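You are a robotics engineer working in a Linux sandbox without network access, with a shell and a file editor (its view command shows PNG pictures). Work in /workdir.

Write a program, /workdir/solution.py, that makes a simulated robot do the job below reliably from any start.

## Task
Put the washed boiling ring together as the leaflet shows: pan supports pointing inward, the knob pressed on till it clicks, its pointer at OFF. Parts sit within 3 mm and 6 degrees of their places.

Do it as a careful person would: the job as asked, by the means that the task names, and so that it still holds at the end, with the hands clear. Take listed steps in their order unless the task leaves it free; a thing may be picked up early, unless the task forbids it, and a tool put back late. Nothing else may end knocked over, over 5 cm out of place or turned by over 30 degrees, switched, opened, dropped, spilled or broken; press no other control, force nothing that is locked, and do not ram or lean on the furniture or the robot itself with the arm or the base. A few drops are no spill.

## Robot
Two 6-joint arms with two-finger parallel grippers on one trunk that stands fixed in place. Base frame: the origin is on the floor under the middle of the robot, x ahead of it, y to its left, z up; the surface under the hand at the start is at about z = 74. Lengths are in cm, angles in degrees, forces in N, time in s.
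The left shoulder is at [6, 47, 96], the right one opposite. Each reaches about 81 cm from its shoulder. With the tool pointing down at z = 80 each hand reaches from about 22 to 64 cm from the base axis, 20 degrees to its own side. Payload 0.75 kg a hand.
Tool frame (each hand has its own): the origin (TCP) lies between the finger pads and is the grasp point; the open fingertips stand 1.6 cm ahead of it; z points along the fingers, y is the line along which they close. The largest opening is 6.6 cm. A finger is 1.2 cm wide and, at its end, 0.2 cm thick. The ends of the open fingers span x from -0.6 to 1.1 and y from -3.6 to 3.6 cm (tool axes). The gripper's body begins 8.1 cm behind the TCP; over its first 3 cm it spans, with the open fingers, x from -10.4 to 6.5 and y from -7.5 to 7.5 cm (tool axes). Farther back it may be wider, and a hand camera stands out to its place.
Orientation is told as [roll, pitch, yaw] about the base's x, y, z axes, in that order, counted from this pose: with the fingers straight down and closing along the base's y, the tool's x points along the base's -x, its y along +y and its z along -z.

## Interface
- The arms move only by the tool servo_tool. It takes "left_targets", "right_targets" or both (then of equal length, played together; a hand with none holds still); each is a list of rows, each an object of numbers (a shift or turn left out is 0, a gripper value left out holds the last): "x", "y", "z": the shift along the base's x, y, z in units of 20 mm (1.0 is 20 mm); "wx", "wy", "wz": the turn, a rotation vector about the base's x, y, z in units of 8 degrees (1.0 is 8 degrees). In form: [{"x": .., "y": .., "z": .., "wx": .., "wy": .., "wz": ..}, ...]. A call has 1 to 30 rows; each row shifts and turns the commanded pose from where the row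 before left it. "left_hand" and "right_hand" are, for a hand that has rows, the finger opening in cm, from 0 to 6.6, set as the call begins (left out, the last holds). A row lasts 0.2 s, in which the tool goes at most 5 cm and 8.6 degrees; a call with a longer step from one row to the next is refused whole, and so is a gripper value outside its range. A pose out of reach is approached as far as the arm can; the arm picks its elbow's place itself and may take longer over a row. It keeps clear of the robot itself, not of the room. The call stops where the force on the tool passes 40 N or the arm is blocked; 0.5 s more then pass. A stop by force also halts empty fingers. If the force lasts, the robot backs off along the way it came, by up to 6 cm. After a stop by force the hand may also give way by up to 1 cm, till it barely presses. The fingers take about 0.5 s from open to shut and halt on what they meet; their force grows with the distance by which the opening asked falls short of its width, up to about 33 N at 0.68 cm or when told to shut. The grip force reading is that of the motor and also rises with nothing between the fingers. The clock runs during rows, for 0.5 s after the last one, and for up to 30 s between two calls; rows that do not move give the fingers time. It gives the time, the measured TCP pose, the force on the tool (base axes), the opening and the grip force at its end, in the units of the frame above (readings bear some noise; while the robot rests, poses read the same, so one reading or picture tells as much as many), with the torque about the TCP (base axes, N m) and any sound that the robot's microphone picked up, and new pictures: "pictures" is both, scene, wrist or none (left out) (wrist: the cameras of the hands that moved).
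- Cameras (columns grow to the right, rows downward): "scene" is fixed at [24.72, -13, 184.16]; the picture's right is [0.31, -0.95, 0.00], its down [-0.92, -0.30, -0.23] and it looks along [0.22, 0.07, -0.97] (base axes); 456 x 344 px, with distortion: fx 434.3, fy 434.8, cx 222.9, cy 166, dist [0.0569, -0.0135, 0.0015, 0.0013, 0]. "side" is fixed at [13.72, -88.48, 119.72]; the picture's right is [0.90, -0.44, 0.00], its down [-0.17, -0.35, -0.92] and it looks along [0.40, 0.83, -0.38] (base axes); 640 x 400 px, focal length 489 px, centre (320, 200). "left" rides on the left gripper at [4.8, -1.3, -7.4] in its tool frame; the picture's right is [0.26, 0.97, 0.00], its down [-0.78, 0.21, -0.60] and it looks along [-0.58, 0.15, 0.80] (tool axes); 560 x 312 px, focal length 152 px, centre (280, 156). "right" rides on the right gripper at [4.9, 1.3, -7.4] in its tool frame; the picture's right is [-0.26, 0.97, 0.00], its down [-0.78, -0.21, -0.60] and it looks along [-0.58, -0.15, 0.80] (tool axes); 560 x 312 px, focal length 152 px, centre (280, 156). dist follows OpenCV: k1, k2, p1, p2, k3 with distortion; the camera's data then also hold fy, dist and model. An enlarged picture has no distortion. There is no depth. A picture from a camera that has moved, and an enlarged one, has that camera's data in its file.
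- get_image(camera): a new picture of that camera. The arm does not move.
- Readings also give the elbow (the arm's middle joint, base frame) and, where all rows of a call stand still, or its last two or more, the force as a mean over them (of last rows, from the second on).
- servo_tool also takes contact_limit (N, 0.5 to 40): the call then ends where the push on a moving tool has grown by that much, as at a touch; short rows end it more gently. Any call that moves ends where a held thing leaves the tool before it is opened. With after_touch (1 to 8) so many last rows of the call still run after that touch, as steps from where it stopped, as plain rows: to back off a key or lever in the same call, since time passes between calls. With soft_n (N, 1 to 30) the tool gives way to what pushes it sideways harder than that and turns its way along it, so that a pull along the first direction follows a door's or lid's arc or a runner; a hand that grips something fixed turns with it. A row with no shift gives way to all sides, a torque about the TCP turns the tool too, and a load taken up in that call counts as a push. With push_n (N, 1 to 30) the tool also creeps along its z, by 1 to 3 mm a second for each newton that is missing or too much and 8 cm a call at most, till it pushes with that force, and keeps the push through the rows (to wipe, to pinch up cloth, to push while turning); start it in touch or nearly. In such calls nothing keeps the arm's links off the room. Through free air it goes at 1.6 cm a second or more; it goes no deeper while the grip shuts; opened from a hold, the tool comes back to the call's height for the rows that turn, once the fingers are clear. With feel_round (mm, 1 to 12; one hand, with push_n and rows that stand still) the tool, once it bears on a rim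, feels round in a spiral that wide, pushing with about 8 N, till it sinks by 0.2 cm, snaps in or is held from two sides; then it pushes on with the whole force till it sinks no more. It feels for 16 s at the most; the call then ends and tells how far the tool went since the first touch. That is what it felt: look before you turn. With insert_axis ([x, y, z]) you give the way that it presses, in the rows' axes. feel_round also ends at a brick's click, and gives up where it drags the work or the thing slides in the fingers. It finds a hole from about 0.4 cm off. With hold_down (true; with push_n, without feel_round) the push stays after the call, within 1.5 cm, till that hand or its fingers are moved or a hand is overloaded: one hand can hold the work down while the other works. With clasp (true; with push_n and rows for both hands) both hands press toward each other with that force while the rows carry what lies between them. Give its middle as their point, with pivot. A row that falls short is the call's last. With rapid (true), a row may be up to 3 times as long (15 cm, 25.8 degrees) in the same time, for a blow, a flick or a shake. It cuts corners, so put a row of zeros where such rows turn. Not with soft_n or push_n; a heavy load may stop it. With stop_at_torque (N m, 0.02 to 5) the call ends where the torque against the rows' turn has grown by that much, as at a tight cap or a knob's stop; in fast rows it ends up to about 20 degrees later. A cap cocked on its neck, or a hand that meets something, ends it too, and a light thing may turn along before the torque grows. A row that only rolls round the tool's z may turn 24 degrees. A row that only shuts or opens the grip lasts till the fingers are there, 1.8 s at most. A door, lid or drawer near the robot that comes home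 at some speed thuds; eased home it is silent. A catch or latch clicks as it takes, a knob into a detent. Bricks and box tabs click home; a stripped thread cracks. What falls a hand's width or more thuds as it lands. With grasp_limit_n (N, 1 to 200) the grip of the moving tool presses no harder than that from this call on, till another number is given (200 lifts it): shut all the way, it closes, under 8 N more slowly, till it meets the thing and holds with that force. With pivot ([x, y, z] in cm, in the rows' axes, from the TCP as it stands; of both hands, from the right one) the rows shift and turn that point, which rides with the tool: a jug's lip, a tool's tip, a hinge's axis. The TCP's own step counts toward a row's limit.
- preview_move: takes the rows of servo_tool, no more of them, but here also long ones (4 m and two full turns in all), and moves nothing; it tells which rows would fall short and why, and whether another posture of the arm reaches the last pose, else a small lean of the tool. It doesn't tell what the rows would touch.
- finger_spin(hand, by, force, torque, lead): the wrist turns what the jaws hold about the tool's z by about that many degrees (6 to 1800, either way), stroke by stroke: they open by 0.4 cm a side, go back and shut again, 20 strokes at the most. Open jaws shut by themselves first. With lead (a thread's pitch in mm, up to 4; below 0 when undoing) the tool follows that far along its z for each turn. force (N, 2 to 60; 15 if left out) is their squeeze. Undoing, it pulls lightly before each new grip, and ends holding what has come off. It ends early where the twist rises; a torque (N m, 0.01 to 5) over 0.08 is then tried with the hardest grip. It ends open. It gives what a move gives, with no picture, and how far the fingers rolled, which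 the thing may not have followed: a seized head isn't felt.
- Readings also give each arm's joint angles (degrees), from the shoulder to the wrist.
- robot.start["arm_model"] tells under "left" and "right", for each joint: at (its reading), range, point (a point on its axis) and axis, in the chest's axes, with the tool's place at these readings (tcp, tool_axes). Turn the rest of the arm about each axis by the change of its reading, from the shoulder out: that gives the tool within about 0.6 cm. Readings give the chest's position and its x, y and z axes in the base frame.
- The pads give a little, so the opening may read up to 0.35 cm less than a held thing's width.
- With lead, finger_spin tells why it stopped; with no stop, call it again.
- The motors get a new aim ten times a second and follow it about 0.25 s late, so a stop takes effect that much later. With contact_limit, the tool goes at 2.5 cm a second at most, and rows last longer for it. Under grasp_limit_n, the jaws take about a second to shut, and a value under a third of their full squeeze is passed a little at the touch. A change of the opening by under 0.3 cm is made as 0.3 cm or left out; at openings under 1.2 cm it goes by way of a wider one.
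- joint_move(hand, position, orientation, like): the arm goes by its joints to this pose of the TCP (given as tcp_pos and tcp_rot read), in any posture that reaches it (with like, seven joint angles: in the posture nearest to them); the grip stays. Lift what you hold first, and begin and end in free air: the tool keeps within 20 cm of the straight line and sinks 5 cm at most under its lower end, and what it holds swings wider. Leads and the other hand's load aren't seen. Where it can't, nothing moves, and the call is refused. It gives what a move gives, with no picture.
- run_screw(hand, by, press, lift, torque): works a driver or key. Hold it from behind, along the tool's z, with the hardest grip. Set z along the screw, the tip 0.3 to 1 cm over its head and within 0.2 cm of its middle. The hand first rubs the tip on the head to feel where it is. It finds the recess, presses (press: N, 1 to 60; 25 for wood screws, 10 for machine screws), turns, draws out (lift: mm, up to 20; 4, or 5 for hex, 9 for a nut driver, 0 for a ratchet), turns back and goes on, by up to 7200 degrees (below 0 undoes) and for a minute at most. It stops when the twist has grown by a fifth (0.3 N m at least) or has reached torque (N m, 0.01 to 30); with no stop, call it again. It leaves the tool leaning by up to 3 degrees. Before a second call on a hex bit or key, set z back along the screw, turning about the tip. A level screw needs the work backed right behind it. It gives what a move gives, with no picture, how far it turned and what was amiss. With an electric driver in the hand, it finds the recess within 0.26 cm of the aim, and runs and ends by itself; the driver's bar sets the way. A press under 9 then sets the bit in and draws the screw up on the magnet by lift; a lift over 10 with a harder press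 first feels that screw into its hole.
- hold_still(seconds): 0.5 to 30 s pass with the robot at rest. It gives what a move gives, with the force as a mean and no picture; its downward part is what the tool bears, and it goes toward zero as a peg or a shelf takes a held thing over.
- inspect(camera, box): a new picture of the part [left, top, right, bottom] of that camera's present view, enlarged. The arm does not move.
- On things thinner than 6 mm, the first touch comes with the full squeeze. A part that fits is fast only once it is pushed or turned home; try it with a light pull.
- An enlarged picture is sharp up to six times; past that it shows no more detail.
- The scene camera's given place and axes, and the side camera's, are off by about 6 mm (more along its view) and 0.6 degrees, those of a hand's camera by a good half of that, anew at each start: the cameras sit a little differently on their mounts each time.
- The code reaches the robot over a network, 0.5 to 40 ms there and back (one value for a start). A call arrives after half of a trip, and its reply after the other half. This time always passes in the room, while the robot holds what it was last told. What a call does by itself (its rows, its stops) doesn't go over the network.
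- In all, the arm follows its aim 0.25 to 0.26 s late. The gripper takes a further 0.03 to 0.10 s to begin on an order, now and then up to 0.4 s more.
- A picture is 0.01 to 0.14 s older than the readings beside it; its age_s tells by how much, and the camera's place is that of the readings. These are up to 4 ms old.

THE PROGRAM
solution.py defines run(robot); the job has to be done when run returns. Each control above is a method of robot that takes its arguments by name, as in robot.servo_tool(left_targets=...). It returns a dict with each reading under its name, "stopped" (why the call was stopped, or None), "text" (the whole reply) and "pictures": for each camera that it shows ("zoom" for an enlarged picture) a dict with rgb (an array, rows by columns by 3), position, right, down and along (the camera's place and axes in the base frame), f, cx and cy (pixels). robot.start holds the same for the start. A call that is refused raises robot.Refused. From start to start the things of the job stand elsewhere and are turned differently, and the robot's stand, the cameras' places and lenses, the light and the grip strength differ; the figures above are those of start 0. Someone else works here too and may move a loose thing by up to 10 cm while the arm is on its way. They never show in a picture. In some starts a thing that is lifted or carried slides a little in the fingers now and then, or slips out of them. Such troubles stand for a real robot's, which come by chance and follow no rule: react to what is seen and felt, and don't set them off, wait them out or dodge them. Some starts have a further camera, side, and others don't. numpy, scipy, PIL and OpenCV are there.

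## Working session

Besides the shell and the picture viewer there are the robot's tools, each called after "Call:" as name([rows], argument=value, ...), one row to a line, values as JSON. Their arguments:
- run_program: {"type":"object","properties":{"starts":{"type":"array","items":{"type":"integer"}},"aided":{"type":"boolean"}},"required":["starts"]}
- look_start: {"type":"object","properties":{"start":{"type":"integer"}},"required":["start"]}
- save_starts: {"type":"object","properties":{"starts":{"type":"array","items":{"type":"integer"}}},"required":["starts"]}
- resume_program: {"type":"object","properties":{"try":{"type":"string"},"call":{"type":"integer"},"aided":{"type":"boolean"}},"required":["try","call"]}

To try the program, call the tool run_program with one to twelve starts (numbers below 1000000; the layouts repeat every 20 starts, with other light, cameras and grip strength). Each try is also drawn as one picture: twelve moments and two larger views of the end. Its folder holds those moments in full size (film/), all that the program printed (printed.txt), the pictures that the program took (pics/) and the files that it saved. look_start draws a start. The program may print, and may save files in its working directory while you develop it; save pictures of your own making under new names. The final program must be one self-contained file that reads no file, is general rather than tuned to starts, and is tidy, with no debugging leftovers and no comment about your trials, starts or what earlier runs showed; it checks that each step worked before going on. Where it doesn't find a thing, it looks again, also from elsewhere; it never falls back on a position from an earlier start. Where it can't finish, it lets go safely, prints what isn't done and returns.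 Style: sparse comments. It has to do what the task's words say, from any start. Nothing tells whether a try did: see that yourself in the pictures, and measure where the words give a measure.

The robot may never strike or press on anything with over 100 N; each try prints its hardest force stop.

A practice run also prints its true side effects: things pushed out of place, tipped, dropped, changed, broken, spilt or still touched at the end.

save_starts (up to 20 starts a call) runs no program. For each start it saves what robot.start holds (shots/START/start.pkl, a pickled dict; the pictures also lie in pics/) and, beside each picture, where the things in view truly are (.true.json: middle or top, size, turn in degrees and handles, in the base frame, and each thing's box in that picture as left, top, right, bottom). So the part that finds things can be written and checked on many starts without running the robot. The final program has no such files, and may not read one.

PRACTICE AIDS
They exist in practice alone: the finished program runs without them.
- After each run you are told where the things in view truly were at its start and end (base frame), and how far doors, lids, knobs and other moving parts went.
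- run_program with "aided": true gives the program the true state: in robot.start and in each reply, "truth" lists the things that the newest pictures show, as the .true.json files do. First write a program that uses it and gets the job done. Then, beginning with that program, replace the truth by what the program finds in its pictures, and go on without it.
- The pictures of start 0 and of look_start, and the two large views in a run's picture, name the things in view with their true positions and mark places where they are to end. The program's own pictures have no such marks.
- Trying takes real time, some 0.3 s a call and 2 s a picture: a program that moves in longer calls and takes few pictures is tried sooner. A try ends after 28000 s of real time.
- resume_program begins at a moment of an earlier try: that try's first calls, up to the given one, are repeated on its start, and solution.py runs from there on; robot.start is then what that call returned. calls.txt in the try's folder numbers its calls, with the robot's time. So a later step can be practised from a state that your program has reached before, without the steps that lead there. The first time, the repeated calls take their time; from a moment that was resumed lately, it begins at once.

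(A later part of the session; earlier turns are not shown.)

```bash
cd /workdir; ls; ls src dev runs; wc -l src/*; cat src/a_head.py src/b_shapes.py src/c_models.py
```

```text
dev
pics
runs
shots
solution.py
src
start0
v
dev:
T.pkl
ba.py
base0.py
body.pkl
body.py
body2.pkl
body2.py
dbg.py
eng.py
fing.py
fing2.py
hough.py
kin.pkl
kin1.py
kin2.pkl
kin2.py
kin3.py
kin4.py
lag.py
lg.py
mk.sh
p_cap.pkl
p_dish.pkl
p_head.pkl
p_knob.pkl
p_large.pkl
p_ring.pkl
p_small.pkl
p_support.pkl
parts.py
parts2.py
pl.py
q.py
rec.py
stiff.py
sub.py
sv.py
t1.py
t2.py
t3.py
t4.py
truth.py
vw.py
x1.py
x2.py
x3.py

runs:
002_start0
003_start0
004_start0
005_start0
006_start0
007_start0
007_start12
007_start5
008_start0
009_start0
009_start13
009_start3
009_start5
010_start0
011_start5
012_start5
013_start5
014_start0
014_start1
014_start2
014_start3
014_start4
014_start5
014_start6
014_start7
014_start8
014_start9
015_start0
016_start0
016_start1
016_start2
016_start3

src:
a_head.py
b_shapes.py
c_models.py
d_fit.py
e_kin.py
f_arm.py
g_plan.py
h_scene.py
i_job.py
   73 src/a_head.py
  114 src/b_shapes.py
  141 src/c_models.py
  163 src/d_fit.py
   42 src/e_kin.py
  140 src/f_arm.py
  132 src/g_plan.py
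  111 src/h_scene.py
  256 src/i_job.py
 1172 total
"""Puts the boiling ring together: dish, head, large crown, cover ring, small crown, cap, supports, knob.

Edge models of the parts are fitted to the pictures. Poses are 4 x 4 matrices, lengths are in cm.
"""
import copy

import cv2
import numpy as np
from scipy.spatial import ConvexHull
from scipy.spatial.transform import Rotation

DEG = np.pi / 180
UP = np.array([0., 0., 1.])
TOOL_DOWN = np.diag([-1., 1., -1.])


def pose(at=(0, 0, 0), rot=None, yaw=0.):
    T = np.eye(4)
    T[:3, :3] = turn([0, 0, yaw * DEG]) if rot is None else rot
    T[:3, 3] = at
    return T


def turn(vector):
    return Rotation.from_rotvec(vector).as_matrix()


def inv(T):
    return pose(-T[:3, :3].T @ T[:3, 3], T[:3, :3].T)


def apply(T, points):
    return np.asarray(points, float) @ T[:3, :3].T + T[:3, 3]


def nudge(step):
    return pose(step[:3], turn(step[3:]))


def change(A, B):
    """Shift and rotation vector that lead from A to B, in A's axes."""
    D = inv(A) @ B
    return np.r_[D[:3, 3], Rotation.from_matrix(D[:3, :3]).as_rotvec()]


def spread(shift, tilt, yaw=None):
    """Covariance of a pose from standard deviations in cm and degrees."""
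    angles = np.r_[np.broadcast_to(tilt, 2), np.max(tilt) if yaw is None else yaw]
    return np.diag(np.r_[np.broadcast_to(shift, 3), angles * DEG] ** 2)


def carried(cov, T):
    """Covariance of X @ T from that of X."""
    R, t = T[:3, :3].T, T[:3, 3]
    A = np.block([[R, R @ np.cross(t, np.eye(3))], [np.zeros((3, 3)), R]])
    return A @ cov @ A.T


def yaw_of(T):
    return np.arctan2(T[1, 0], T[0, 0]) / DEG


def tilt_of(T):
    return np.arccos(np.clip(T[2, 2], -1, 1)) / DEG


def wrap(angle):
    return (angle + 180) % 360 - 180


def norm(v):
    return np.linalg.norm(v, axis=-1)


# ---------------------------------------------------------------- shapes

def along_lines(lines, step):
    """Points and tangents along straight lines; step(point) is the spacing wanted there."""
    a, b = np.reshape(lines, (-1, 2, 3)).transpose(1, 0, 2)
    count = np.maximum(1, np.round(norm(b - a) / step((a + b) / 2))).astype(int)
    line = np.repeat(np.arange(len(a)), count)
    t = (np.arange(len(line)) - (np.cumsum(count) - count)[line] + .5) / count[line]
    return a[line] + t[:, None] * (b - a)[line], ((b - a) / norm(b - a)[:, None])[line]


class Lathe:
    """A solid of revolution from its closed (radius, height) outline; soft lists corners that show no edge."""

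    def __init__(self, outline, at=(0, 0, 0), soft=()):
        self.outline, self.at, self.soft = np.array(outline, float), np.array(at, float), soft

    def edges(self, eye, step):
        e = eye - self.at
        found, lines = [], []
        for i, ((r, z), (r2, z2)) in enumerate(zip(self.outline, np.roll(self.outline, -1, 0))):
            if r > 0 and i not in self.soft:
                n = max(8, int(2 * np.pi * r / step(self.at + z * UP)))
                a = (np.arange(n) + .37 * i) * 2 * np.pi / n
                found.append((np.c_[r * np.cos(a), r * np.sin(a), z + 0 * a] + self.at,
                              np.c_[-np.sin(a), np.cos(a), 0 * a]))
            if z2 - z > .25 and r > 0:
                c = (r + (r2 - r) / (z2 - z) * (e[2] - z)) / max(norm(e[:2]), 1e-6)
                for a in np.arctan2(e[1], e[0]) + np.array([1, -1]) * np.arccos(c) if abs(c) < .95 else ():
                    out = np.array([np.cos(a), np.sin(a), 0])
                    lines.append([self.at + r * out + z * UP, self.at + r2 * out + z2 * UP])
        return found + ([along_lines(lines, step)] if lines else [])

    def hides(self, points, rays):
        p = points - self.at
        hit = np.zeros(len(p), bool)
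        for (r, z), (r2, z2) in zip(self.outline, np.roll(self.outline, -1, 0)):
            if abs(z2 - z) < 1e-3:
                t = (z - p[:, 2]) / (rays[:, 2] + 1e-12)
                radius = norm(p[:, :2] + t[:, None] * rays[:, :2])
                hit |= (t > .006) & (t < 1) & (radius > min(r, r2)) & (radius < max(r, r2))
            elif r or r2:
                k = (r2 - r) / (z2 - z)
                m, n = r + k * (p[:, 2] - z), k * rays[:, 2]
                a = (rays[:, :2] ** 2).sum(1) - n * n + 1e-12
                b = (p[:, :2] * rays[:, :2]).sum(1) - m * n
                disc = b * b - a * ((p[:, :2] ** 2).sum(1) - m * m)
                for sign in (1, -1):
                    t = (-b + sign * np.sqrt(np.abs(disc))) / a
                    h = p[:, 2] + t * rays[:, 2]
                    hit |= (disc > 0) & (t > .006) & (t < 1) & (h > min(z, z2)) & (h < max(z, z2))
        return hit


class Block:
    """The convex hull of some points; lines, if given, are the only edges that it shows."""

    def __init__(self, points, lines=None):
        points = np.array(points, float)
        hull = ConvexHull(points)
        self.planes = np.unique(hull.equations.round(5), axis=0)
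        if lines is None:
            lines = [points[np.delete(hull.simplices[i], k)] for i in range(len(hull.simplices)) for k in range(3)
                     if hull.neighbors[i, k] > i
                     and hull.equations[i, :3] @ hull.equations[hull.neighbors[i, k], :3] < .97]
        self.lines = lines

    def edges(self, eye, step):
        return [along_lines(self.lines, step)] if len(self.lines) else []

    def hides(self, points, rays):
        room = -(points @ self.planes[:, :3].T + self.planes[:, 3]) - .01
        speed = rays @ self.planes[:, :3].T + 1e-12
        t = room / speed
        return np.where(speed < 0, t, 0).max(1).clip(0) < np.where(speed > 0, t, 1).min(1).clip(None, 1)


class Paint:
    """Closed outlines on a level face."""

    def __init__(self, outlines, z):
        self.lines = [[(*a, z), (*b, z)] for o in outlines for a, b in zip(o, np.roll(o, -1, 0))]

    def edges(self, eye, step):
        return [along_lines(self.lines, step)]

    def hides(self, points, rays):
        return np.zeros(len(points), bool)


def box(xs, ys, zs):
    return [(x, y, z) for x in xs for y in ys for z in zs]


def circle(x, y, r, n=12):
    return [(x + r * np.cos(a), y + r * np.sin(a)) for a in np.arange(n) * 2 * np.pi / n]


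def edge_points(things, eye, step):
    """Edge samples of [(shapes, pose), ...], in the frame that these poses share."""
    found = [(apply(T, p), t @ T[:3, :3].T) for shapes, T in things for shape in shapes
             for p, t in shape.edges(apply(inv(T), eye), lambda q: step(apply(T, q)))]
    return np.vstack([p for p, _ in found]), np.vstack([t for _, t in found])


def hidden(things, points, eye):
    hit = np.zeros(len(points), bool)
    for shapes, T in things:
        local, local_eye = apply(inv(T), points), apply(inv(T), eye)
        for shape in shapes:
            hit[~hit] = shape.hides(local[~hit], local_eye - local[~hit])
    return hit



# ---------------------------------------------------------------- the things
# The body's frame has its origin on the deck under the burner, x away from the knob, z up.
# A part's frame has its origin under its middle; x is where a nose or a pointer points.

TABLE = -7.
STEM = np.array([-15.8, 0, 0])
SOCKETS = [pose(yaw=a) @ pose([11.77, 0, 0], yaw=180) for a in (45, -45, 135, -135)]
TIPS = pose([.36, 0, 1.5])


def finger_shapes(gap):
    """The fingers in the frame of their tips."""
    shapes = []
    for side in (1, -1):
        def at(x, y, z):
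            return x, side * (y + gap / 2), z
        a, b, c, d, e = at(.5, 0, 0), at(.5, .17, 0), at(-.5, 0, 0), at(1.43, 2.23, -4.6), at(-2.13, .46, -4.6)
        shapes.append(Block([a, b, c, d, e, at(1.43, .46, -4.6), at(-.5, .17, 0), at(-2.13, 2.23, -4.6)],
                            [(a, b), (a, c), (b, d), (c, e)]))
        root = (1.4, -4.2), (2.3, -5.2), (2.4, -6.2), (1.7, -8), (-3.5, -8), (-3.3, -6), (-2, -4.2)
        shapes.append(Block([at(x, y, z) for x, z in root for y in (.45, 2.65)], []))
    return shapes


def hand_balls(gap):
    """Balls (x, y, z, radius) that cover the hand, in the frame of its tips."""
    finger = [(.4, .08, -.1, .1), (-.4, .08, -.1, .1), (.35, .4, -1.1, .35), (-.55, .4, -1.1, .35),
              (.45, .75, -2.5, .6), (-.85, .75, -2.5, .6), (.5, 1.3, -4.3, 1), (-1.1, 1.3, -4.3, 1),
              (1, 1.5, -6.1, 1.5), (-2, 1.5, -6.7, 1.6)]
    rail = [(x, y, -10.8, 1.8) for x in (.9, -1.9) for y in (-6.2, -3.1, 0, 3.1, 6.2)]
    cameras = [(4.8, 1.1, -9.6, 1.5), (4.8, -1.1, -9.6, 1.5), (-10.3, 0, -12.4, 3), (-7, 0, -14, 2.6)]
    return np.array([(x, s * (y + gap / 2), z, r) for x, y, z, r in finger for s in (1, -1)]
                    + rail + cameras + [(0, 0, -15.5, 4.3), (0, 0, -21.5, 4.8)])


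def body_shapes():
    rim = [(-18.88, -12.96, -.18), (12.96, -12.96, -.18), (12.96, 12.96, -.18), (-18.88, 12.96, -.18)]
    strokes = [[(STEM[0] + a, y + b) for a, b in ((-.37, -.055), (-.37, .055), (.37, .055), (.37, -.055))]
               for y in (3.93, 3.245, -2.58, -3.095, -3.395, -4.605, -5.12)]
    shapes = [Block(box((-18.88, 12.96), (-12.96, 12.96), (-6, -.18)), list(zip(rim, rim[1:] + rim[:1]))),
              Lathe([(3.2, 0), (3.2, 1.63), (2.92, 1.98), (2.22, 1.98), (2.14, 1.8), (2.14, 0)], soft=(0, 5)),
              Lathe([(0, 0), (.29, 0), (.29, 1.25), (.2, 1.47), (0, 1.47)], STEM),
              Paint(strokes + [circle(STEM[0], 2.3, .235), circle(STEM[0], 4.53, .38),
                               circle(STEM[0], 4.53, .28), circle(0, 0, .355)], 0)]
    for socket in SOCKETS:
        for yaw, d, w in ((0, 2.58, 1.08), (180, 2.58, 1.08), (90, 1.08, 2.58), (270, 1.08, 2.58)):
            lines = apply(socket @ pose(yaw=yaw), [[(d + t, -w - t, z), (d + t, w + t, z)] for t, z in
                                                   ((0, -.04), (0, .53), (.2, .85), (.41, .85), (.41, -.04))])
            shapes.append(Block(lines.reshape(-1, 3), lines))
    return shapes


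def support_shapes():
    outline = [(-2.2, 1.1), (-2.2, 7.9), (-1.8, 8.3), (6, 8.3), (6, 7.5), (2.2, 5.9), (2.2, 1.1)]
    lines = [[(x, y, z), (x2, y, z2)] for (x, z), (x2, z2) in zip(outline, outline[1:] + outline[:1])
             for y in (-.4, .4)] + [[(x, -.4, z), (x, .4, z)] for x, z in outline]
    upright, nose = outline[:3] + [(2.2, 8.3), outline[6]], [(2.1, 8.3), *outline[3:6], (2.1, 5.9)]
    return [Block(box((-2.5, 2.5), (-1, 1), (0, 1.1))),
            Block([(x, y, z) for x, z in upright for y in (-.4, .4)], lines),
            Block([(x, y, z) for x, z in nose for y in (-.4, .4)], [])]


def lump(z0, z1, radius=0., half=(0, 0), at=np.eye(4)):
    """Room that a thing takes up: an upright prism with a rounded rectangle as its plan."""
    return at @ pose([0, 0, (z0 + z1) / 2]), np.array([*half, (z1 - z0) / 2]), radius


class Grip:
    """Fingers closing across a point of a part, leaning about their closing line."""

    def __init__(self, at, yaw, lean, depth, width, spare, cost=0.):
        self.tips = pose(at, turn(UP * yaw * DEG) @ turn([0, lean * DEG, 0]) @ TOOL_DOWN) @ pose([0, 0, depth])
        self.lean, self.width, self.gap = lean, width, min(width + spare, 6.6)
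        self.cost = cost + (abs(lean) / 40) ** 3


def grips(at, depth, width, spare, yaws=(0, 180), leans=range(-56, 36, 7), cost=0.):
    return [Grip(at, yaw, lean, depth, width, spare, cost) for yaw in yaws for lean in leans]


def wall_grips(inner, outer, low, spare):
    """Across the wall of a ring, the fingers' lowest corner at the height low."""
    return [Grip((0, (inner + outer) / 2, low + .3 * np.cos(lean * DEG) + .5 * abs(np.sin(lean * DEG))), yaw, lean,
                 .3, outer - inner, spare, (lean / 40) ** 2) for yaw in (0, 180) for lean in range(-49, 36, 7)]


class Kind:
    """seat: height of its place; entry: height at which it meets its guide; loose: height where it is let go."""

    def __init__(self, name, shapes, lumps, grips, core, colour, seat, entry, loose=None, is_round=True):
        self.name, self.shapes, self.lumps, self.grips, self.colour = name, shapes, lumps, grips, colour
        self.seat, self.entry, self.loose, self.is_round = seat, entry, seat if loose is None else loose, is_round
        self.core = np.array([(x, y, core[1]) for x, y in circle(0, 0, core[0])] if is_round else core)
        self.balls = np.array([(*apply(T, (x + u, y + v, z)), 0) for T, half, radius in lumps
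                               for x, y, z in box(*np.outer(half, (-1, 1))) for u, v in circle(0, 0, radius, 8)])
        self.balls = np.unique(self.balls.round(3), axis=0)
        self.middle = (self.balls.min(0) + self.balls.max(0))[:3] / 2
        self.radius = norm(self.balls[:, :3] - self.middle).max()
        self.foot = norm(self.balls[self.balls[:, 2] < .1, :2]).max()


BODY = Kind('body', body_shapes(),
            [lump(TABLE, 0, half=(16, 13), at=pose([-3, 0, 0])), lump(0, 2, 3.2), lump(0, 1.5, .3, at=pose(STEM))]
            + [lump(0, .85, half=(3, 1.5), at=socket) for socket in SOCKETS], [], [STEM], None, 0, 0, is_round=False)
DISH = Kind('drip dish',
            [Lathe([(3.3, 0), (4.5, 0), (8.2, .7), (8.2, 1.8), (7.9, 1.8), (7.9, .9), (4.5, .25), (3.3, .25)],
                   soft=(0, 1, 6))],
            [lump(0, 1.8, 8.2)], wall_grips(7.9, 8.2, 1, 1.8), (6, .5), 'dark', 0, 2)
HEAD = Kind('burner head',
            [Lathe([(0, 0), (2.05, 0), (2.05, 1.8), (5.2, 1.8), (5.2, 2.4), (3.3, 2.4), (3.3, 3.2), (3.13, 3.4),
                    (2.9, 3.4), (2.9, 2.4), (1.3, 2.4), (1.3, 4.8), (1.13, 5), (.79, 5), (0, 5)], soft=(2, 9))],
            [lump(0, 3.4, 5.2), lump(3.4, 5, 1.3)], grips((0, 0, 4), .7, 2.6, 1.8, (0,)), (4, 2), 'grey', .4, 2)
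LARGE = Kind('large flame crown',
             [Lathe([(3.4, 0), (5.2, 0), (5.2, .7), (5.12, 1.6), (3.75, 1.6), (3.75, 2.05), (3.61, 2.2), (3.4, 2.2)])],
             [lump(0, 2.2, 5.2)], wall_grips(3.4, 5.2, .6, 1.5), (4.3, 1.2), 'brass', 2.8, 3.8, 3.3)
RING = Kind('cover ring', [Lathe([(3.82, 0), (5.5, 0), (5.5, .77), (3.82, .85)])],
            [lump(0, .9, 5.5)], wall_grips(3.82, 5.5, .25, 1.6), (4.65, .5), 'dark', 4.42, 5, 4.75)
SMALL = Kind('small flame crown',
             [Lathe([(1.37, 0), (2.1, 0), (2.1, 2.4), (2.3, 2.5), (2.3, 2.9), (2.3, 3.4), (1.37, 3.4)], soft=(2, 4))],
             [lump(0, 3.4, 2.3)], grips((0, 0, 3), .45, 4.6, 1.6, (0,)), (1.75, 2.8), 'brass', 2.8, 5.4)
CAP = Kind('burner cap',
           [Lathe([(0, 0), (1.25, 0), (1.25, .65), (2.5, .65), (2.5, 1.45), (1.9, 1.62), (0, 1.7)], soft=(2, 5))],
           [lump(0, 1.7, 2.5)], grips((0, 0, 1), .55, 5, 1.6, (0,)), (1.5, 1.1), 'dark', 5.55, 6.2)
SUPPORT = Kind('pan support', support_shapes(),
               [lump(0, 1.1, half=(2.5, 1)), lump(1.1, 8.3, half=(2.2, .4)),
                lump(6.4, 8.3, half=(1.9, .4), at=pose([4.1, 0, 0]))],
               grips((.5, 0, 6.8), 1, .8, 2.2) + grips((0, 0, 2.7), .7, 4.4, 2, (90, 270), (-45, -51, -57), -1)
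               + grips((0, 0, 3.6), 1.5, 4.4, 2.2, (66, 78, 102, 114, 246, 258, 282, 294), (-54, -61), 3),
               box((-1.3, 1.3), (0,), (.6, 3, 5.5, 7.5)) + [(3, 0, 7.4), (5, 0, 7.8)], 'dark', 0, .85, is_round=False)
KNOB = Kind('knob',
            [Lathe([(0, 0), (1.9, 0), (1.9, .7), (0, .7)]), Block(box((-1.81, 1.81), (-.63, .63), (.7, 2.1))),
             Paint([[(.3, -.17), (.3, .17), (1.64, .17), (1.64, -.17)]], 2.19)],
            [lump(0, 2.2, 1.9)], grips((0, 0, 1.5), .45, 1.3, 1.8) + grips((0, 0, 1.5), .45, 3.6, 1.8, (90, 270), cost=.5),
            [(0, 1.3, .5), (0, -1.3, .5), (-1.2, 0, 1.5), (-.5, 0, 1.5)], 'red', .1, 1.5, is_round=False)
STACK = [DISH, HEAD, LARGE, RING, SMALL, CAP]

for each in SUPPORT.grips:
    # From over the nose the hand's camera can't see the foot.
    each.cost += (each.width < 1) * 1.2 * np.exp(-((apply(each.tips, (4.4, 0, -8.9))[0] - 2.5) / 4.5) ** 2)
```

```bash
cd /workdir; cat src/d_fit.py src/e_kin.py src/f_arm.py
```

```text
# ---------------------------------------------------------------- fitting

class Picture:
    """A picture without distortion, with what the fitting needs of it."""

    def __init__(self, data):
        self.rgb, self.f = np.ascontiguousarray(data['rgb']), data['f']
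        self.centre = np.array([data['cx'], data['cy']]) - .5
        self.size = np.array(self.rgb.shape[1::-1])
        axes = np.column_stack([data['right'], data['down'], data['along']])
        self.camera = pose(data['position'], Rotation.from_matrix(axes).as_matrix())
        self.smooth = cv2.GaussianBlur(np.sqrt(self.rgb.astype(np.float32) + 12) * 20, (0, 0), .8)
        self.noise = max(.9, float(np.median(norm(np.diff(self.smooth[::3], axis=1)))))
        self._near, self.usable = None, np.ones(self.rgb.shape[:2], np.float32)

    def pixel(self, points):
        return self.f * points[..., :2] / np.maximum(points[..., 2:], 1e-3) + self.centre

    def inside(self, uv, margin=3):
        return ((uv > margin) & (uv < self.size - 1 - margin)).all(-1)

    def strength(self, gradient):
        excess = np.maximum(gradient - 1.3 * self.noise, 0)
        return excess / (excess + 2.5 * self.noise)

    def near(self):
        """For eight directions and three widths: how near to each pixel an edge of that direction runs."""
        if self._near is None:
            image = cv2.GaussianBlur(self.smooth, (0, 0), .7)
            gx, gy = (cv2.Sobel(image, -1, a, 1 - a, scale=1 / 8) for a in (1, 0))
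            xx, xy, yy = (gx * gx).sum(2), (gx * gy).sum(2), (gy * gy).sum(2)
            angle, size = np.arctan2(2 * xy, xx - yy), np.sqrt(xx + yy)
            power = self.strength(1.5 * size) * (size >= cv2.blur(size, (5, 5)))
            maps = np.zeros((3, 8) + size.shape, np.float32)
            for k in range(8):
                part = power * np.maximum(np.cos(angle - k * np.pi / 4), 0) ** 2
                for level, w in enumerate((3, 7, 13)):
                    wide = cv2.dilate(part, np.ones((w, w), np.uint8))
                    maps[level, k] = cv2.blur(wide, (w, w)) - .7 * cv2.blur(wide, (3 * w + 8,) * 2)
            self._near = maps
        return self._near

    def read(self, maps, points, *index):
        """The maps' values where these points show, zero outside the picture."""
        uv = self.pixel(points)
        u, v = np.moveaxis((uv + .5).clip(0, self.size - 1).astype(int), -1, 0)
        return maps[(*index, v, u)] * self.inside(uv, 0)

    def nearness(self, points, normals, level):
        way = np.round(np.arctan2(normals[:, 1], normals[:, 0]) * 8 / np.pi).astype(int) % 8
        return self.read(self.near(), points, level, way)

    def without(self, things, screens):
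        """A copy in which the edges of these things, posed in the camera's frame, don't count."""
        rest = copy.copy(self)
        rest.usable = self.usable.copy()
        for _, points, _ in samples([self], things, np.eye(4), screens, 2):
            for u, v in self.pixel(points).round().astype(int).tolist():
                cv2.circle(rest.usable, (u, v), 2, 0, -1)
        return rest

    def crossings(self, uv, normal, reach):
        """Places and strengths of the edges that cross each normal, and which points are of use."""
        s = np.arange(-reach - 2, reach + 3)
        total = 0
        for side in (-1.5, 0, 1.5):
            m = (uv + side * normal[:, ::-1] * [-1, 1])[:, None] + s[:, None] * normal[:, None]
            total = total + cv2.remap(self.smooth, m.astype(np.float32), None, cv2.INTER_LINEAR,
                                      borderMode=cv2.BORDER_REPLICATE)
        g = norm(total[:, 2:] - total[:, :-2]) / 6
        a, b, c = g[:, :-2], g[:, 1:-1], g[:, 2:]
        peak = (b > a) & (b >= c)
        usable = cv2.remap(self.usable, (uv[:, None] + s[2:-2, None] * normal[:, None]).astype(np.float32), None,
                           cv2.INTER_NEAREST)
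        return (s[2:-2] + peak * (c - a) / (2 * (2 * b - a - c) + 1e-6), peak * self.strength(b) * usable,
                usable[:, reach] > 0)


def samples(pictures, things, T, screens, spacing):
    """For each picture, sharpest first: the visible edge points that no sharper one shows, and their normals."""
    eye, f = inv(T)[:3, 3], pictures[0].f
    points, tangents = edge_points(things, eye, lambda q: spacing * norm(q - eye) / f)
    seen = apply(T, points)
    shown = [p.inside(p.pixel(seen)) & (seen[:, 2] > 2) for p in pictures]
    free = np.any(shown, 0)
    free[free] = ~hidden(things, points[free], eye)
    free[free] = ~hidden(screens, seen[free], np.zeros(3))
    for picture, inside in zip(pictures, shown):
        uv = picture.pixel(seen)
        t = (picture.pixel(seen + .01 * tangents @ T[:3, :3].T) - uv) * norm(seen)[:, None] * 100 / picture.f
        take = free & inside & (norm(t) > .25) & (np.random.RandomState(0).rand(len(uv)) < norm(t) * picture.f / f)
        free &= ~inside
        if take.any():
            yield picture, points[take], t[take, ::-1] * [-1, 1] / norm(t[take])[:, None]


class Fit:
    """Fits the pose, in the camera's frame, of a rigid group of things; screens only hide parts of it."""

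    def __init__(self, pictures, things, guess, cov, screens=(), tries=3):
        self.pictures = sorted(pictures, key=lambda p: -p.f)
        self.things, self.screens, self.guess, self.prior = things, list(screens), guess, np.linalg.inv(cov)
        starts = [guess] + (self.search(cov, tries) if tries else [])
        results = [self.refine(T, (3, 1.6), 7) for T in starts]
        best = max(results, key=lambda r: r[0])[1]
        _, self.pose, self.cov, hits = self.refine(best, (1.6, 1.1, .9), 4)
        self.count = len(hits)
        self.match, self.quality = (hits > .2).sum() / (len(hits) + 1), hits.sum() / (len(hits) + 1)

    def search(self, cov, keep):
        """Draws poses around the guess and narrows down on the best."""
        rng = np.random.RandomState(1)
        sets = list(samples(self.pictures, self.things, self.guess, self.screens, 8))
        total = sum(len(p) for _, p, _ in sets)
        if total < 10:
            return []
        sets = [(pic, p[::1 + total // 250], n[::1 + total // 250]) for pic, p, n in sets]
        root = np.linalg.cholesky(cov)
        draws = rng.randn(3000, 6) * 1.2
        for level, count, width in ((2, 60, .3), (2, 40, .16), (1, 30, .08), (1, 20, .04), (0, 0, 0)):
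            steps = draws @ root.T
            R, t = self.guess[:3, :3] @ turn(steps[:, 3:]), apply(self.guess, steps[:, :3])
            score = 0
            for picture, points, normal in sets:
                score = score + picture.nearness(points @ R.transpose(0, 2, 1) + t[:, None], normal, level).sum(1)
            score = score / sum(len(p) for _, p, _ in sets) - .001 * (draws ** 2).sum(1)
            draws = draws[np.argsort(-score)]
            if count:
                jitter = rng.randn(900, 6) * width * rng.choice([.5, 1, 2], (900, 1))
                draws = np.vstack([draws[:count], draws[np.arange(900) % count] + jitter])
        chosen = []
        for d in draws[:150]:
            if len(chosen) < keep and all(norm(d - c) > .5 for c in chosen):
                chosen.append(d)
        return [self.guess @ nudge(root @ d) for d in chosen]

    def refine(self, T, widths, spacing):
        for width in widths:
            found = []
            for picture, points, normal in samples(self.pictures, self.things, T, self.screens, spacing):
                seen = apply(T, points)
                slope = np.c_[normal, -(normal * seen[:, :2]).sum(1) / seen[:, 2]] * picture.f / seen[:, 2:]
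                slope = slope @ T[:3, :3]
                found.append((np.c_[slope, np.cross(points, slope)],
                              *picture.crossings(picture.pixel(seen), normal, int(3 * width + 1))))
            if not found:
                return -np.inf, T, np.linalg.inv(self.prior), np.zeros(0)
            J, places, power, usable = (np.concatenate(a) for a in zip(*found))
            off, step = change(self.guess, T), np.zeros(6)
            share = spacing / 12 / (1 + len(J) * spacing / 2500)
            for _ in range(8):
                kernel = power * np.exp(-.5 * ((places - (J @ step)[:, None]) / width) ** 2)
                mass = kernel.sum(1)
                weight = share * mass ** 2 / (mass ** 2 + .1) / (.6 * width) ** 2
                information = J.T @ (weight[:, None] * J) + self.prior
                target = (kernel * places).sum(1) / (mass + 1e-9)
                step = np.linalg.solve(information, J.T @ (weight * target) - self.prior @ off)
            T = T @ nudge(step)
        best = kernel.max(1)[usable]
        value = share * 2 * (best - .15).sum() - .5 * (off + step) @ self.prior @ (off + step)
        return value, T, np.linalg.inv(information), best


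# ---------------------------------------------------------------- kinematics

UPPER_ARM, FOREARM, HAND = np.array([5.96, 30.]), 30., 19.98
SIDE = {'left': 1, 'right': -1}
LIMITS = np.array([[-175, -104, 2, -175, -105, -175], [175, 70, 178, 175, 126, 175]]) * DEG
AXES = np.array([UP, [0, 1, 0], [0, 1, 0], UP, [0, 1, 0], UP])


def shoulder(hand):
    return np.array([6., 47. * SIDE[hand], 96.])


def forward(hand, q):
    """The tool's pose and its Jacobian (base axes); every joint counts right-handed."""
    links = [0 * UP, 0 * UP, [UPPER_ARM[0], 0, UPPER_ARM[1]], FOREARM * UP, 0 * UP, 0 * UP]
    T, points, axes = pose(shoulder(hand)), [], []
    for link, axis, angle in zip(links, AXES, q):
        T = T @ pose(link, turn(axis * angle))
        points.append(T[:3, 3])
        axes.append(T[:3, :3] @ axis)
    T = T @ pose(HAND * UP)
    return T, np.c_[np.cross(axes, T[:3, 3] - points), axes].T


def joints(hand, T):
    """Joint angles for tool poses (..., 4, 4), and how many cm the wrist could go farther."""
    wrist = T[..., :3, 3] - HAND * T[..., :3, 2] - shoulder(hand)
    upper, lean = norm(UPPER_ARM), np.arctan2(*UPPER_ARM)
    r, z, d = norm(wrist[..., :2]), wrist[..., 2], norm(wrist)
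    bend = np.arccos(np.clip((d * d - upper ** 2 - FOREARM ** 2) / (2 * upper * FOREARM), -1, 1))
    q0 = np.arctan2(wrist[..., 1], wrist[..., 0])
    q1 = np.arctan2(r, z) - np.arctan2(FOREARM * np.sin(bend), upper + FOREARM * np.cos(bend)) - lean
    q2 = bend + lean
    arm = turn(q0[..., None] * UP) @ turn((q1 + q2)[..., None] * AXES[1])
    M = np.swapaxes(arm, -1, -2) @ T[..., :3, :3]
    q = np.stack([q0, q1, q2, np.arctan2(M[..., 1, 2], M[..., 0, 2]), np.arccos(M[..., 2, 2].clip(-1, 1)),
                  np.arctan2(M[..., 2, 1], -M[..., 2, 0])], -1)
    lowest = LIMITS[1, 1] + lean
    low = FOREARM - np.hypot(r - upper * np.sin(lowest), z - upper * np.cos(lowest))
    return q, np.where(np.arctan2(r, z) > lowest, low, upper + FOREARM - d)



# ---------------------------------------------------------------- the arms

PLAY = np.array([.15, .8, .35, .08, .08, .1]) * DEG
SAG = np.array([0, -.9, -.6, 0, 0, 0]) * DEG
OPEN = 6.6


class Trouble(Exception):
    """A step didn't work out."""


class Arm:
    """Moves the fingertips by joint angles, making up for the joints' offsets and for their friction."""

    def __init__(self, robot, hand):
        self.robot, self.hand, self.reply = robot, hand, robot.start
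        self.offsets, self.bias = np.zeros(6), SAG.copy()
        self.aim = self.read() + self.bias
        self.mount = inv(self.tips()) @ self.picture().camera
        self.opening, self.load, self.held = OPEN, None, None

    def read(self):
        rot = Rotation.from_euler('xyz', self.reply[self.hand + '_tcp_rot'], degrees=True).as_matrix()
        return joints(self.hand, pose(self.reply[self.hand + '_tcp_pos'], rot @ TOOL_DOWN))[0]

    def angles(self):
        return self.read() + self.offsets

    def tips(self):
        return forward(self.hand, self.angles())[0] @ TIPS

    def gap(self):
        return self.reply[self.hand + '_finger_gap']

    def camera(self):
        return self.tips() @ self.mount

    def picture(self):
        return Picture(self.robot.get_image(camera=self.hand)['pictures'][self.hand])

    def look(self, *groups):
        """The hand's view, with an enlargement of each group of points."""
        self.reply = self.robot.hold_still(seconds=.5)
        whole = self.picture()
        pictures = [whole]
        for points in groups:
            uv = whole.pixel(apply(inv(self.camera()), points)).clip(0, whole.size)
            span = whole.size * np.clip(((np.ptp(uv, axis=0) + 24) / whole.size).max(), .25, .62)
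            corner = ((uv.min(0) + uv.max(0) - span) / 2).clip(0, whole.size - span)
            frame = [int(a) for a in np.r_[corner, corner + span]]
            pictures.append(Picture(self.robot.inspect(camera=self.hand, box=frame)['pictures']['zoom']))
        return pictures

    def fingers(self):
        return finger_shapes(self.gap()), inv(self.mount)

    def solve(self, tips):
        return joints(self.hand, tips @ inv(TIPS))[0]

    def send(self, aims, speed=3., gap=None, **options):
        rows = []
        for aim in aims:
            A, B = forward(self.hand, self.aim)[0], forward(self.hand, aim)[0]
            swing = Rotation.from_matrix(B[:3, :3] @ A[:3, :3].T).as_rotvec() / DEG
            step = np.r_[(B - A)[:3, 3] / 2, swing / 8]
            count = int(max(norm(step[:3]) * 2 / speed, norm(step[3:]))) + 1
            rows += [dict(zip(('x', 'y', 'z', 'wx', 'wy', 'wz'), map(float, step / count)))] * count
            self.aim = aim
        if gap is not None:
            options[self.hand + '_hand'] = self.opening = float(gap)
        for i in range(0, len(rows), 30):
            self.reply = self.robot.servo_tool(**{self.hand + '_targets': rows[i:i + 30]}, **options)
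            if self.reply['stopped']:
                self.aim = self.read() + self.bias
                raise Trouble(f"the {self.hand} arm stopped: {self.reply['stopped']}")

    def follow(self, path, speed=3., gap=None, touching=False):
        """Goes through these joint angles; a joint that turns back first has its play taken up."""
        start = last = self.read()
        aims, slack, way = [], self.aim - start - self.bias, np.zeros(6)
        for goal in np.array(path) - self.offsets:
            moving = abs(goal - last) > np.where(slack * (goal - last) < 0, .03 * DEG + .15 * PLAY, .02 * DEG)
            way = np.where(moving, np.sign(goal - last), way)
            slack = np.where(moving, way * PLAY, slack)
            if not aims:
                aims.append(last + self.bias + slack)
            last = np.where(moving, goal, last)
            aims.append(last + self.bias + slack)
        self.send(aims + aims[-1:], speed, gap)
        if not touching:
            now = self.read()
            lag = self.aim - now
            self.bias = np.where(abs(now - start) > .2 * DEG, lag - way * PLAY,
                                 np.clip(self.bias, lag - PLAY, lag + PLAY))

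    def line(self, goal, speed=2., touching=False):
        """Goes straight to the goal, as far as the reach allows."""
        start = self.tips()
        step = change(start, goal)
        count = int(max(norm(step[:3]) / 1.5, norm(step[3:]) / (5 * DEG))) + 1
        self.follow([self.solve(in_reach(self.hand, start @ nudge(step * (i + 1) / count))) for i in range(count)],
                    speed, touching=touching)

    def grip(self, gap):
        self.send([self.aim] * 4, gap=gap)

    def trim(self, goal, point):
        """Joint angles that bring this point of the hand to its goal, sparing the joints with much play."""
        q, now = self.angles(), self.tips()
        tool, J = forward(self.hand, q)
        J[:3] += np.cross(J[3:].T, apply(now, point) - tool[:3, 3]).T
        miss = np.r_[apply(goal, point) - apply(now, point), now[:3, :3] @ change(now, goal)[3:]]
        weight = 1 / np.array([.015, .015, .06, .7 * DEG, .7 * DEG, .7 * DEG])
        A = np.vstack([J * weight[:, None], np.diag(1 / (np.array([1, .15, .3, .4, .6, .6]) * DEG))])
        return q + np.linalg.lstsq(A, np.r_[miss * weight, np.zeros(6)], rcond=None)[0]

    def swing(self, point):
        """How this point of the hand moves for each radian of the shoulder's lifting joint."""
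        return np.cross(forward(self.hand, self.angles())[1][3:, 1], apply(self.tips(), point) - shoulder(self.hand))

    def settle(self, goal, point=(0, 0, 0), above=0., within=(.07, .15), tries=7):
        """Brings this point of the hand onto the arc on which the shoulder alone lowers it to its goal."""
        for attempt in range(tries + 1):
            way = self.swing(point)
            height = (apply(self.tips(), point) - apply(goal, point))[2] - above
            aim = pose(way / way[2] * (above + (height if abs(height) < within[1] else 0))) @ goal
            miss = apply(aim, point) - apply(self.tips(), point)
            far = norm(miss) > .5 or norm(change(aim, self.tips())[3:]) > 1.5 * DEG
            if not far and norm(miss) < within[0] * (1 + attempt / 10):
                return True
            if attempt < tries:
                self.follow([self.solve(aim) if far else self.trim(aim, point)], speed=1.)
        return False

    def dip(self, point, level):
        """Lowers this point of the hand to a level by the shoulder alone, which keeps it on its course."""
        step = (level - apply(self.tips(), point)[2]) / self.swing(point)[2] * np.eye(6)[1]
        self.follow([self.angles() + step * t for t in (.33, .67, 1)], touching=True)
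```

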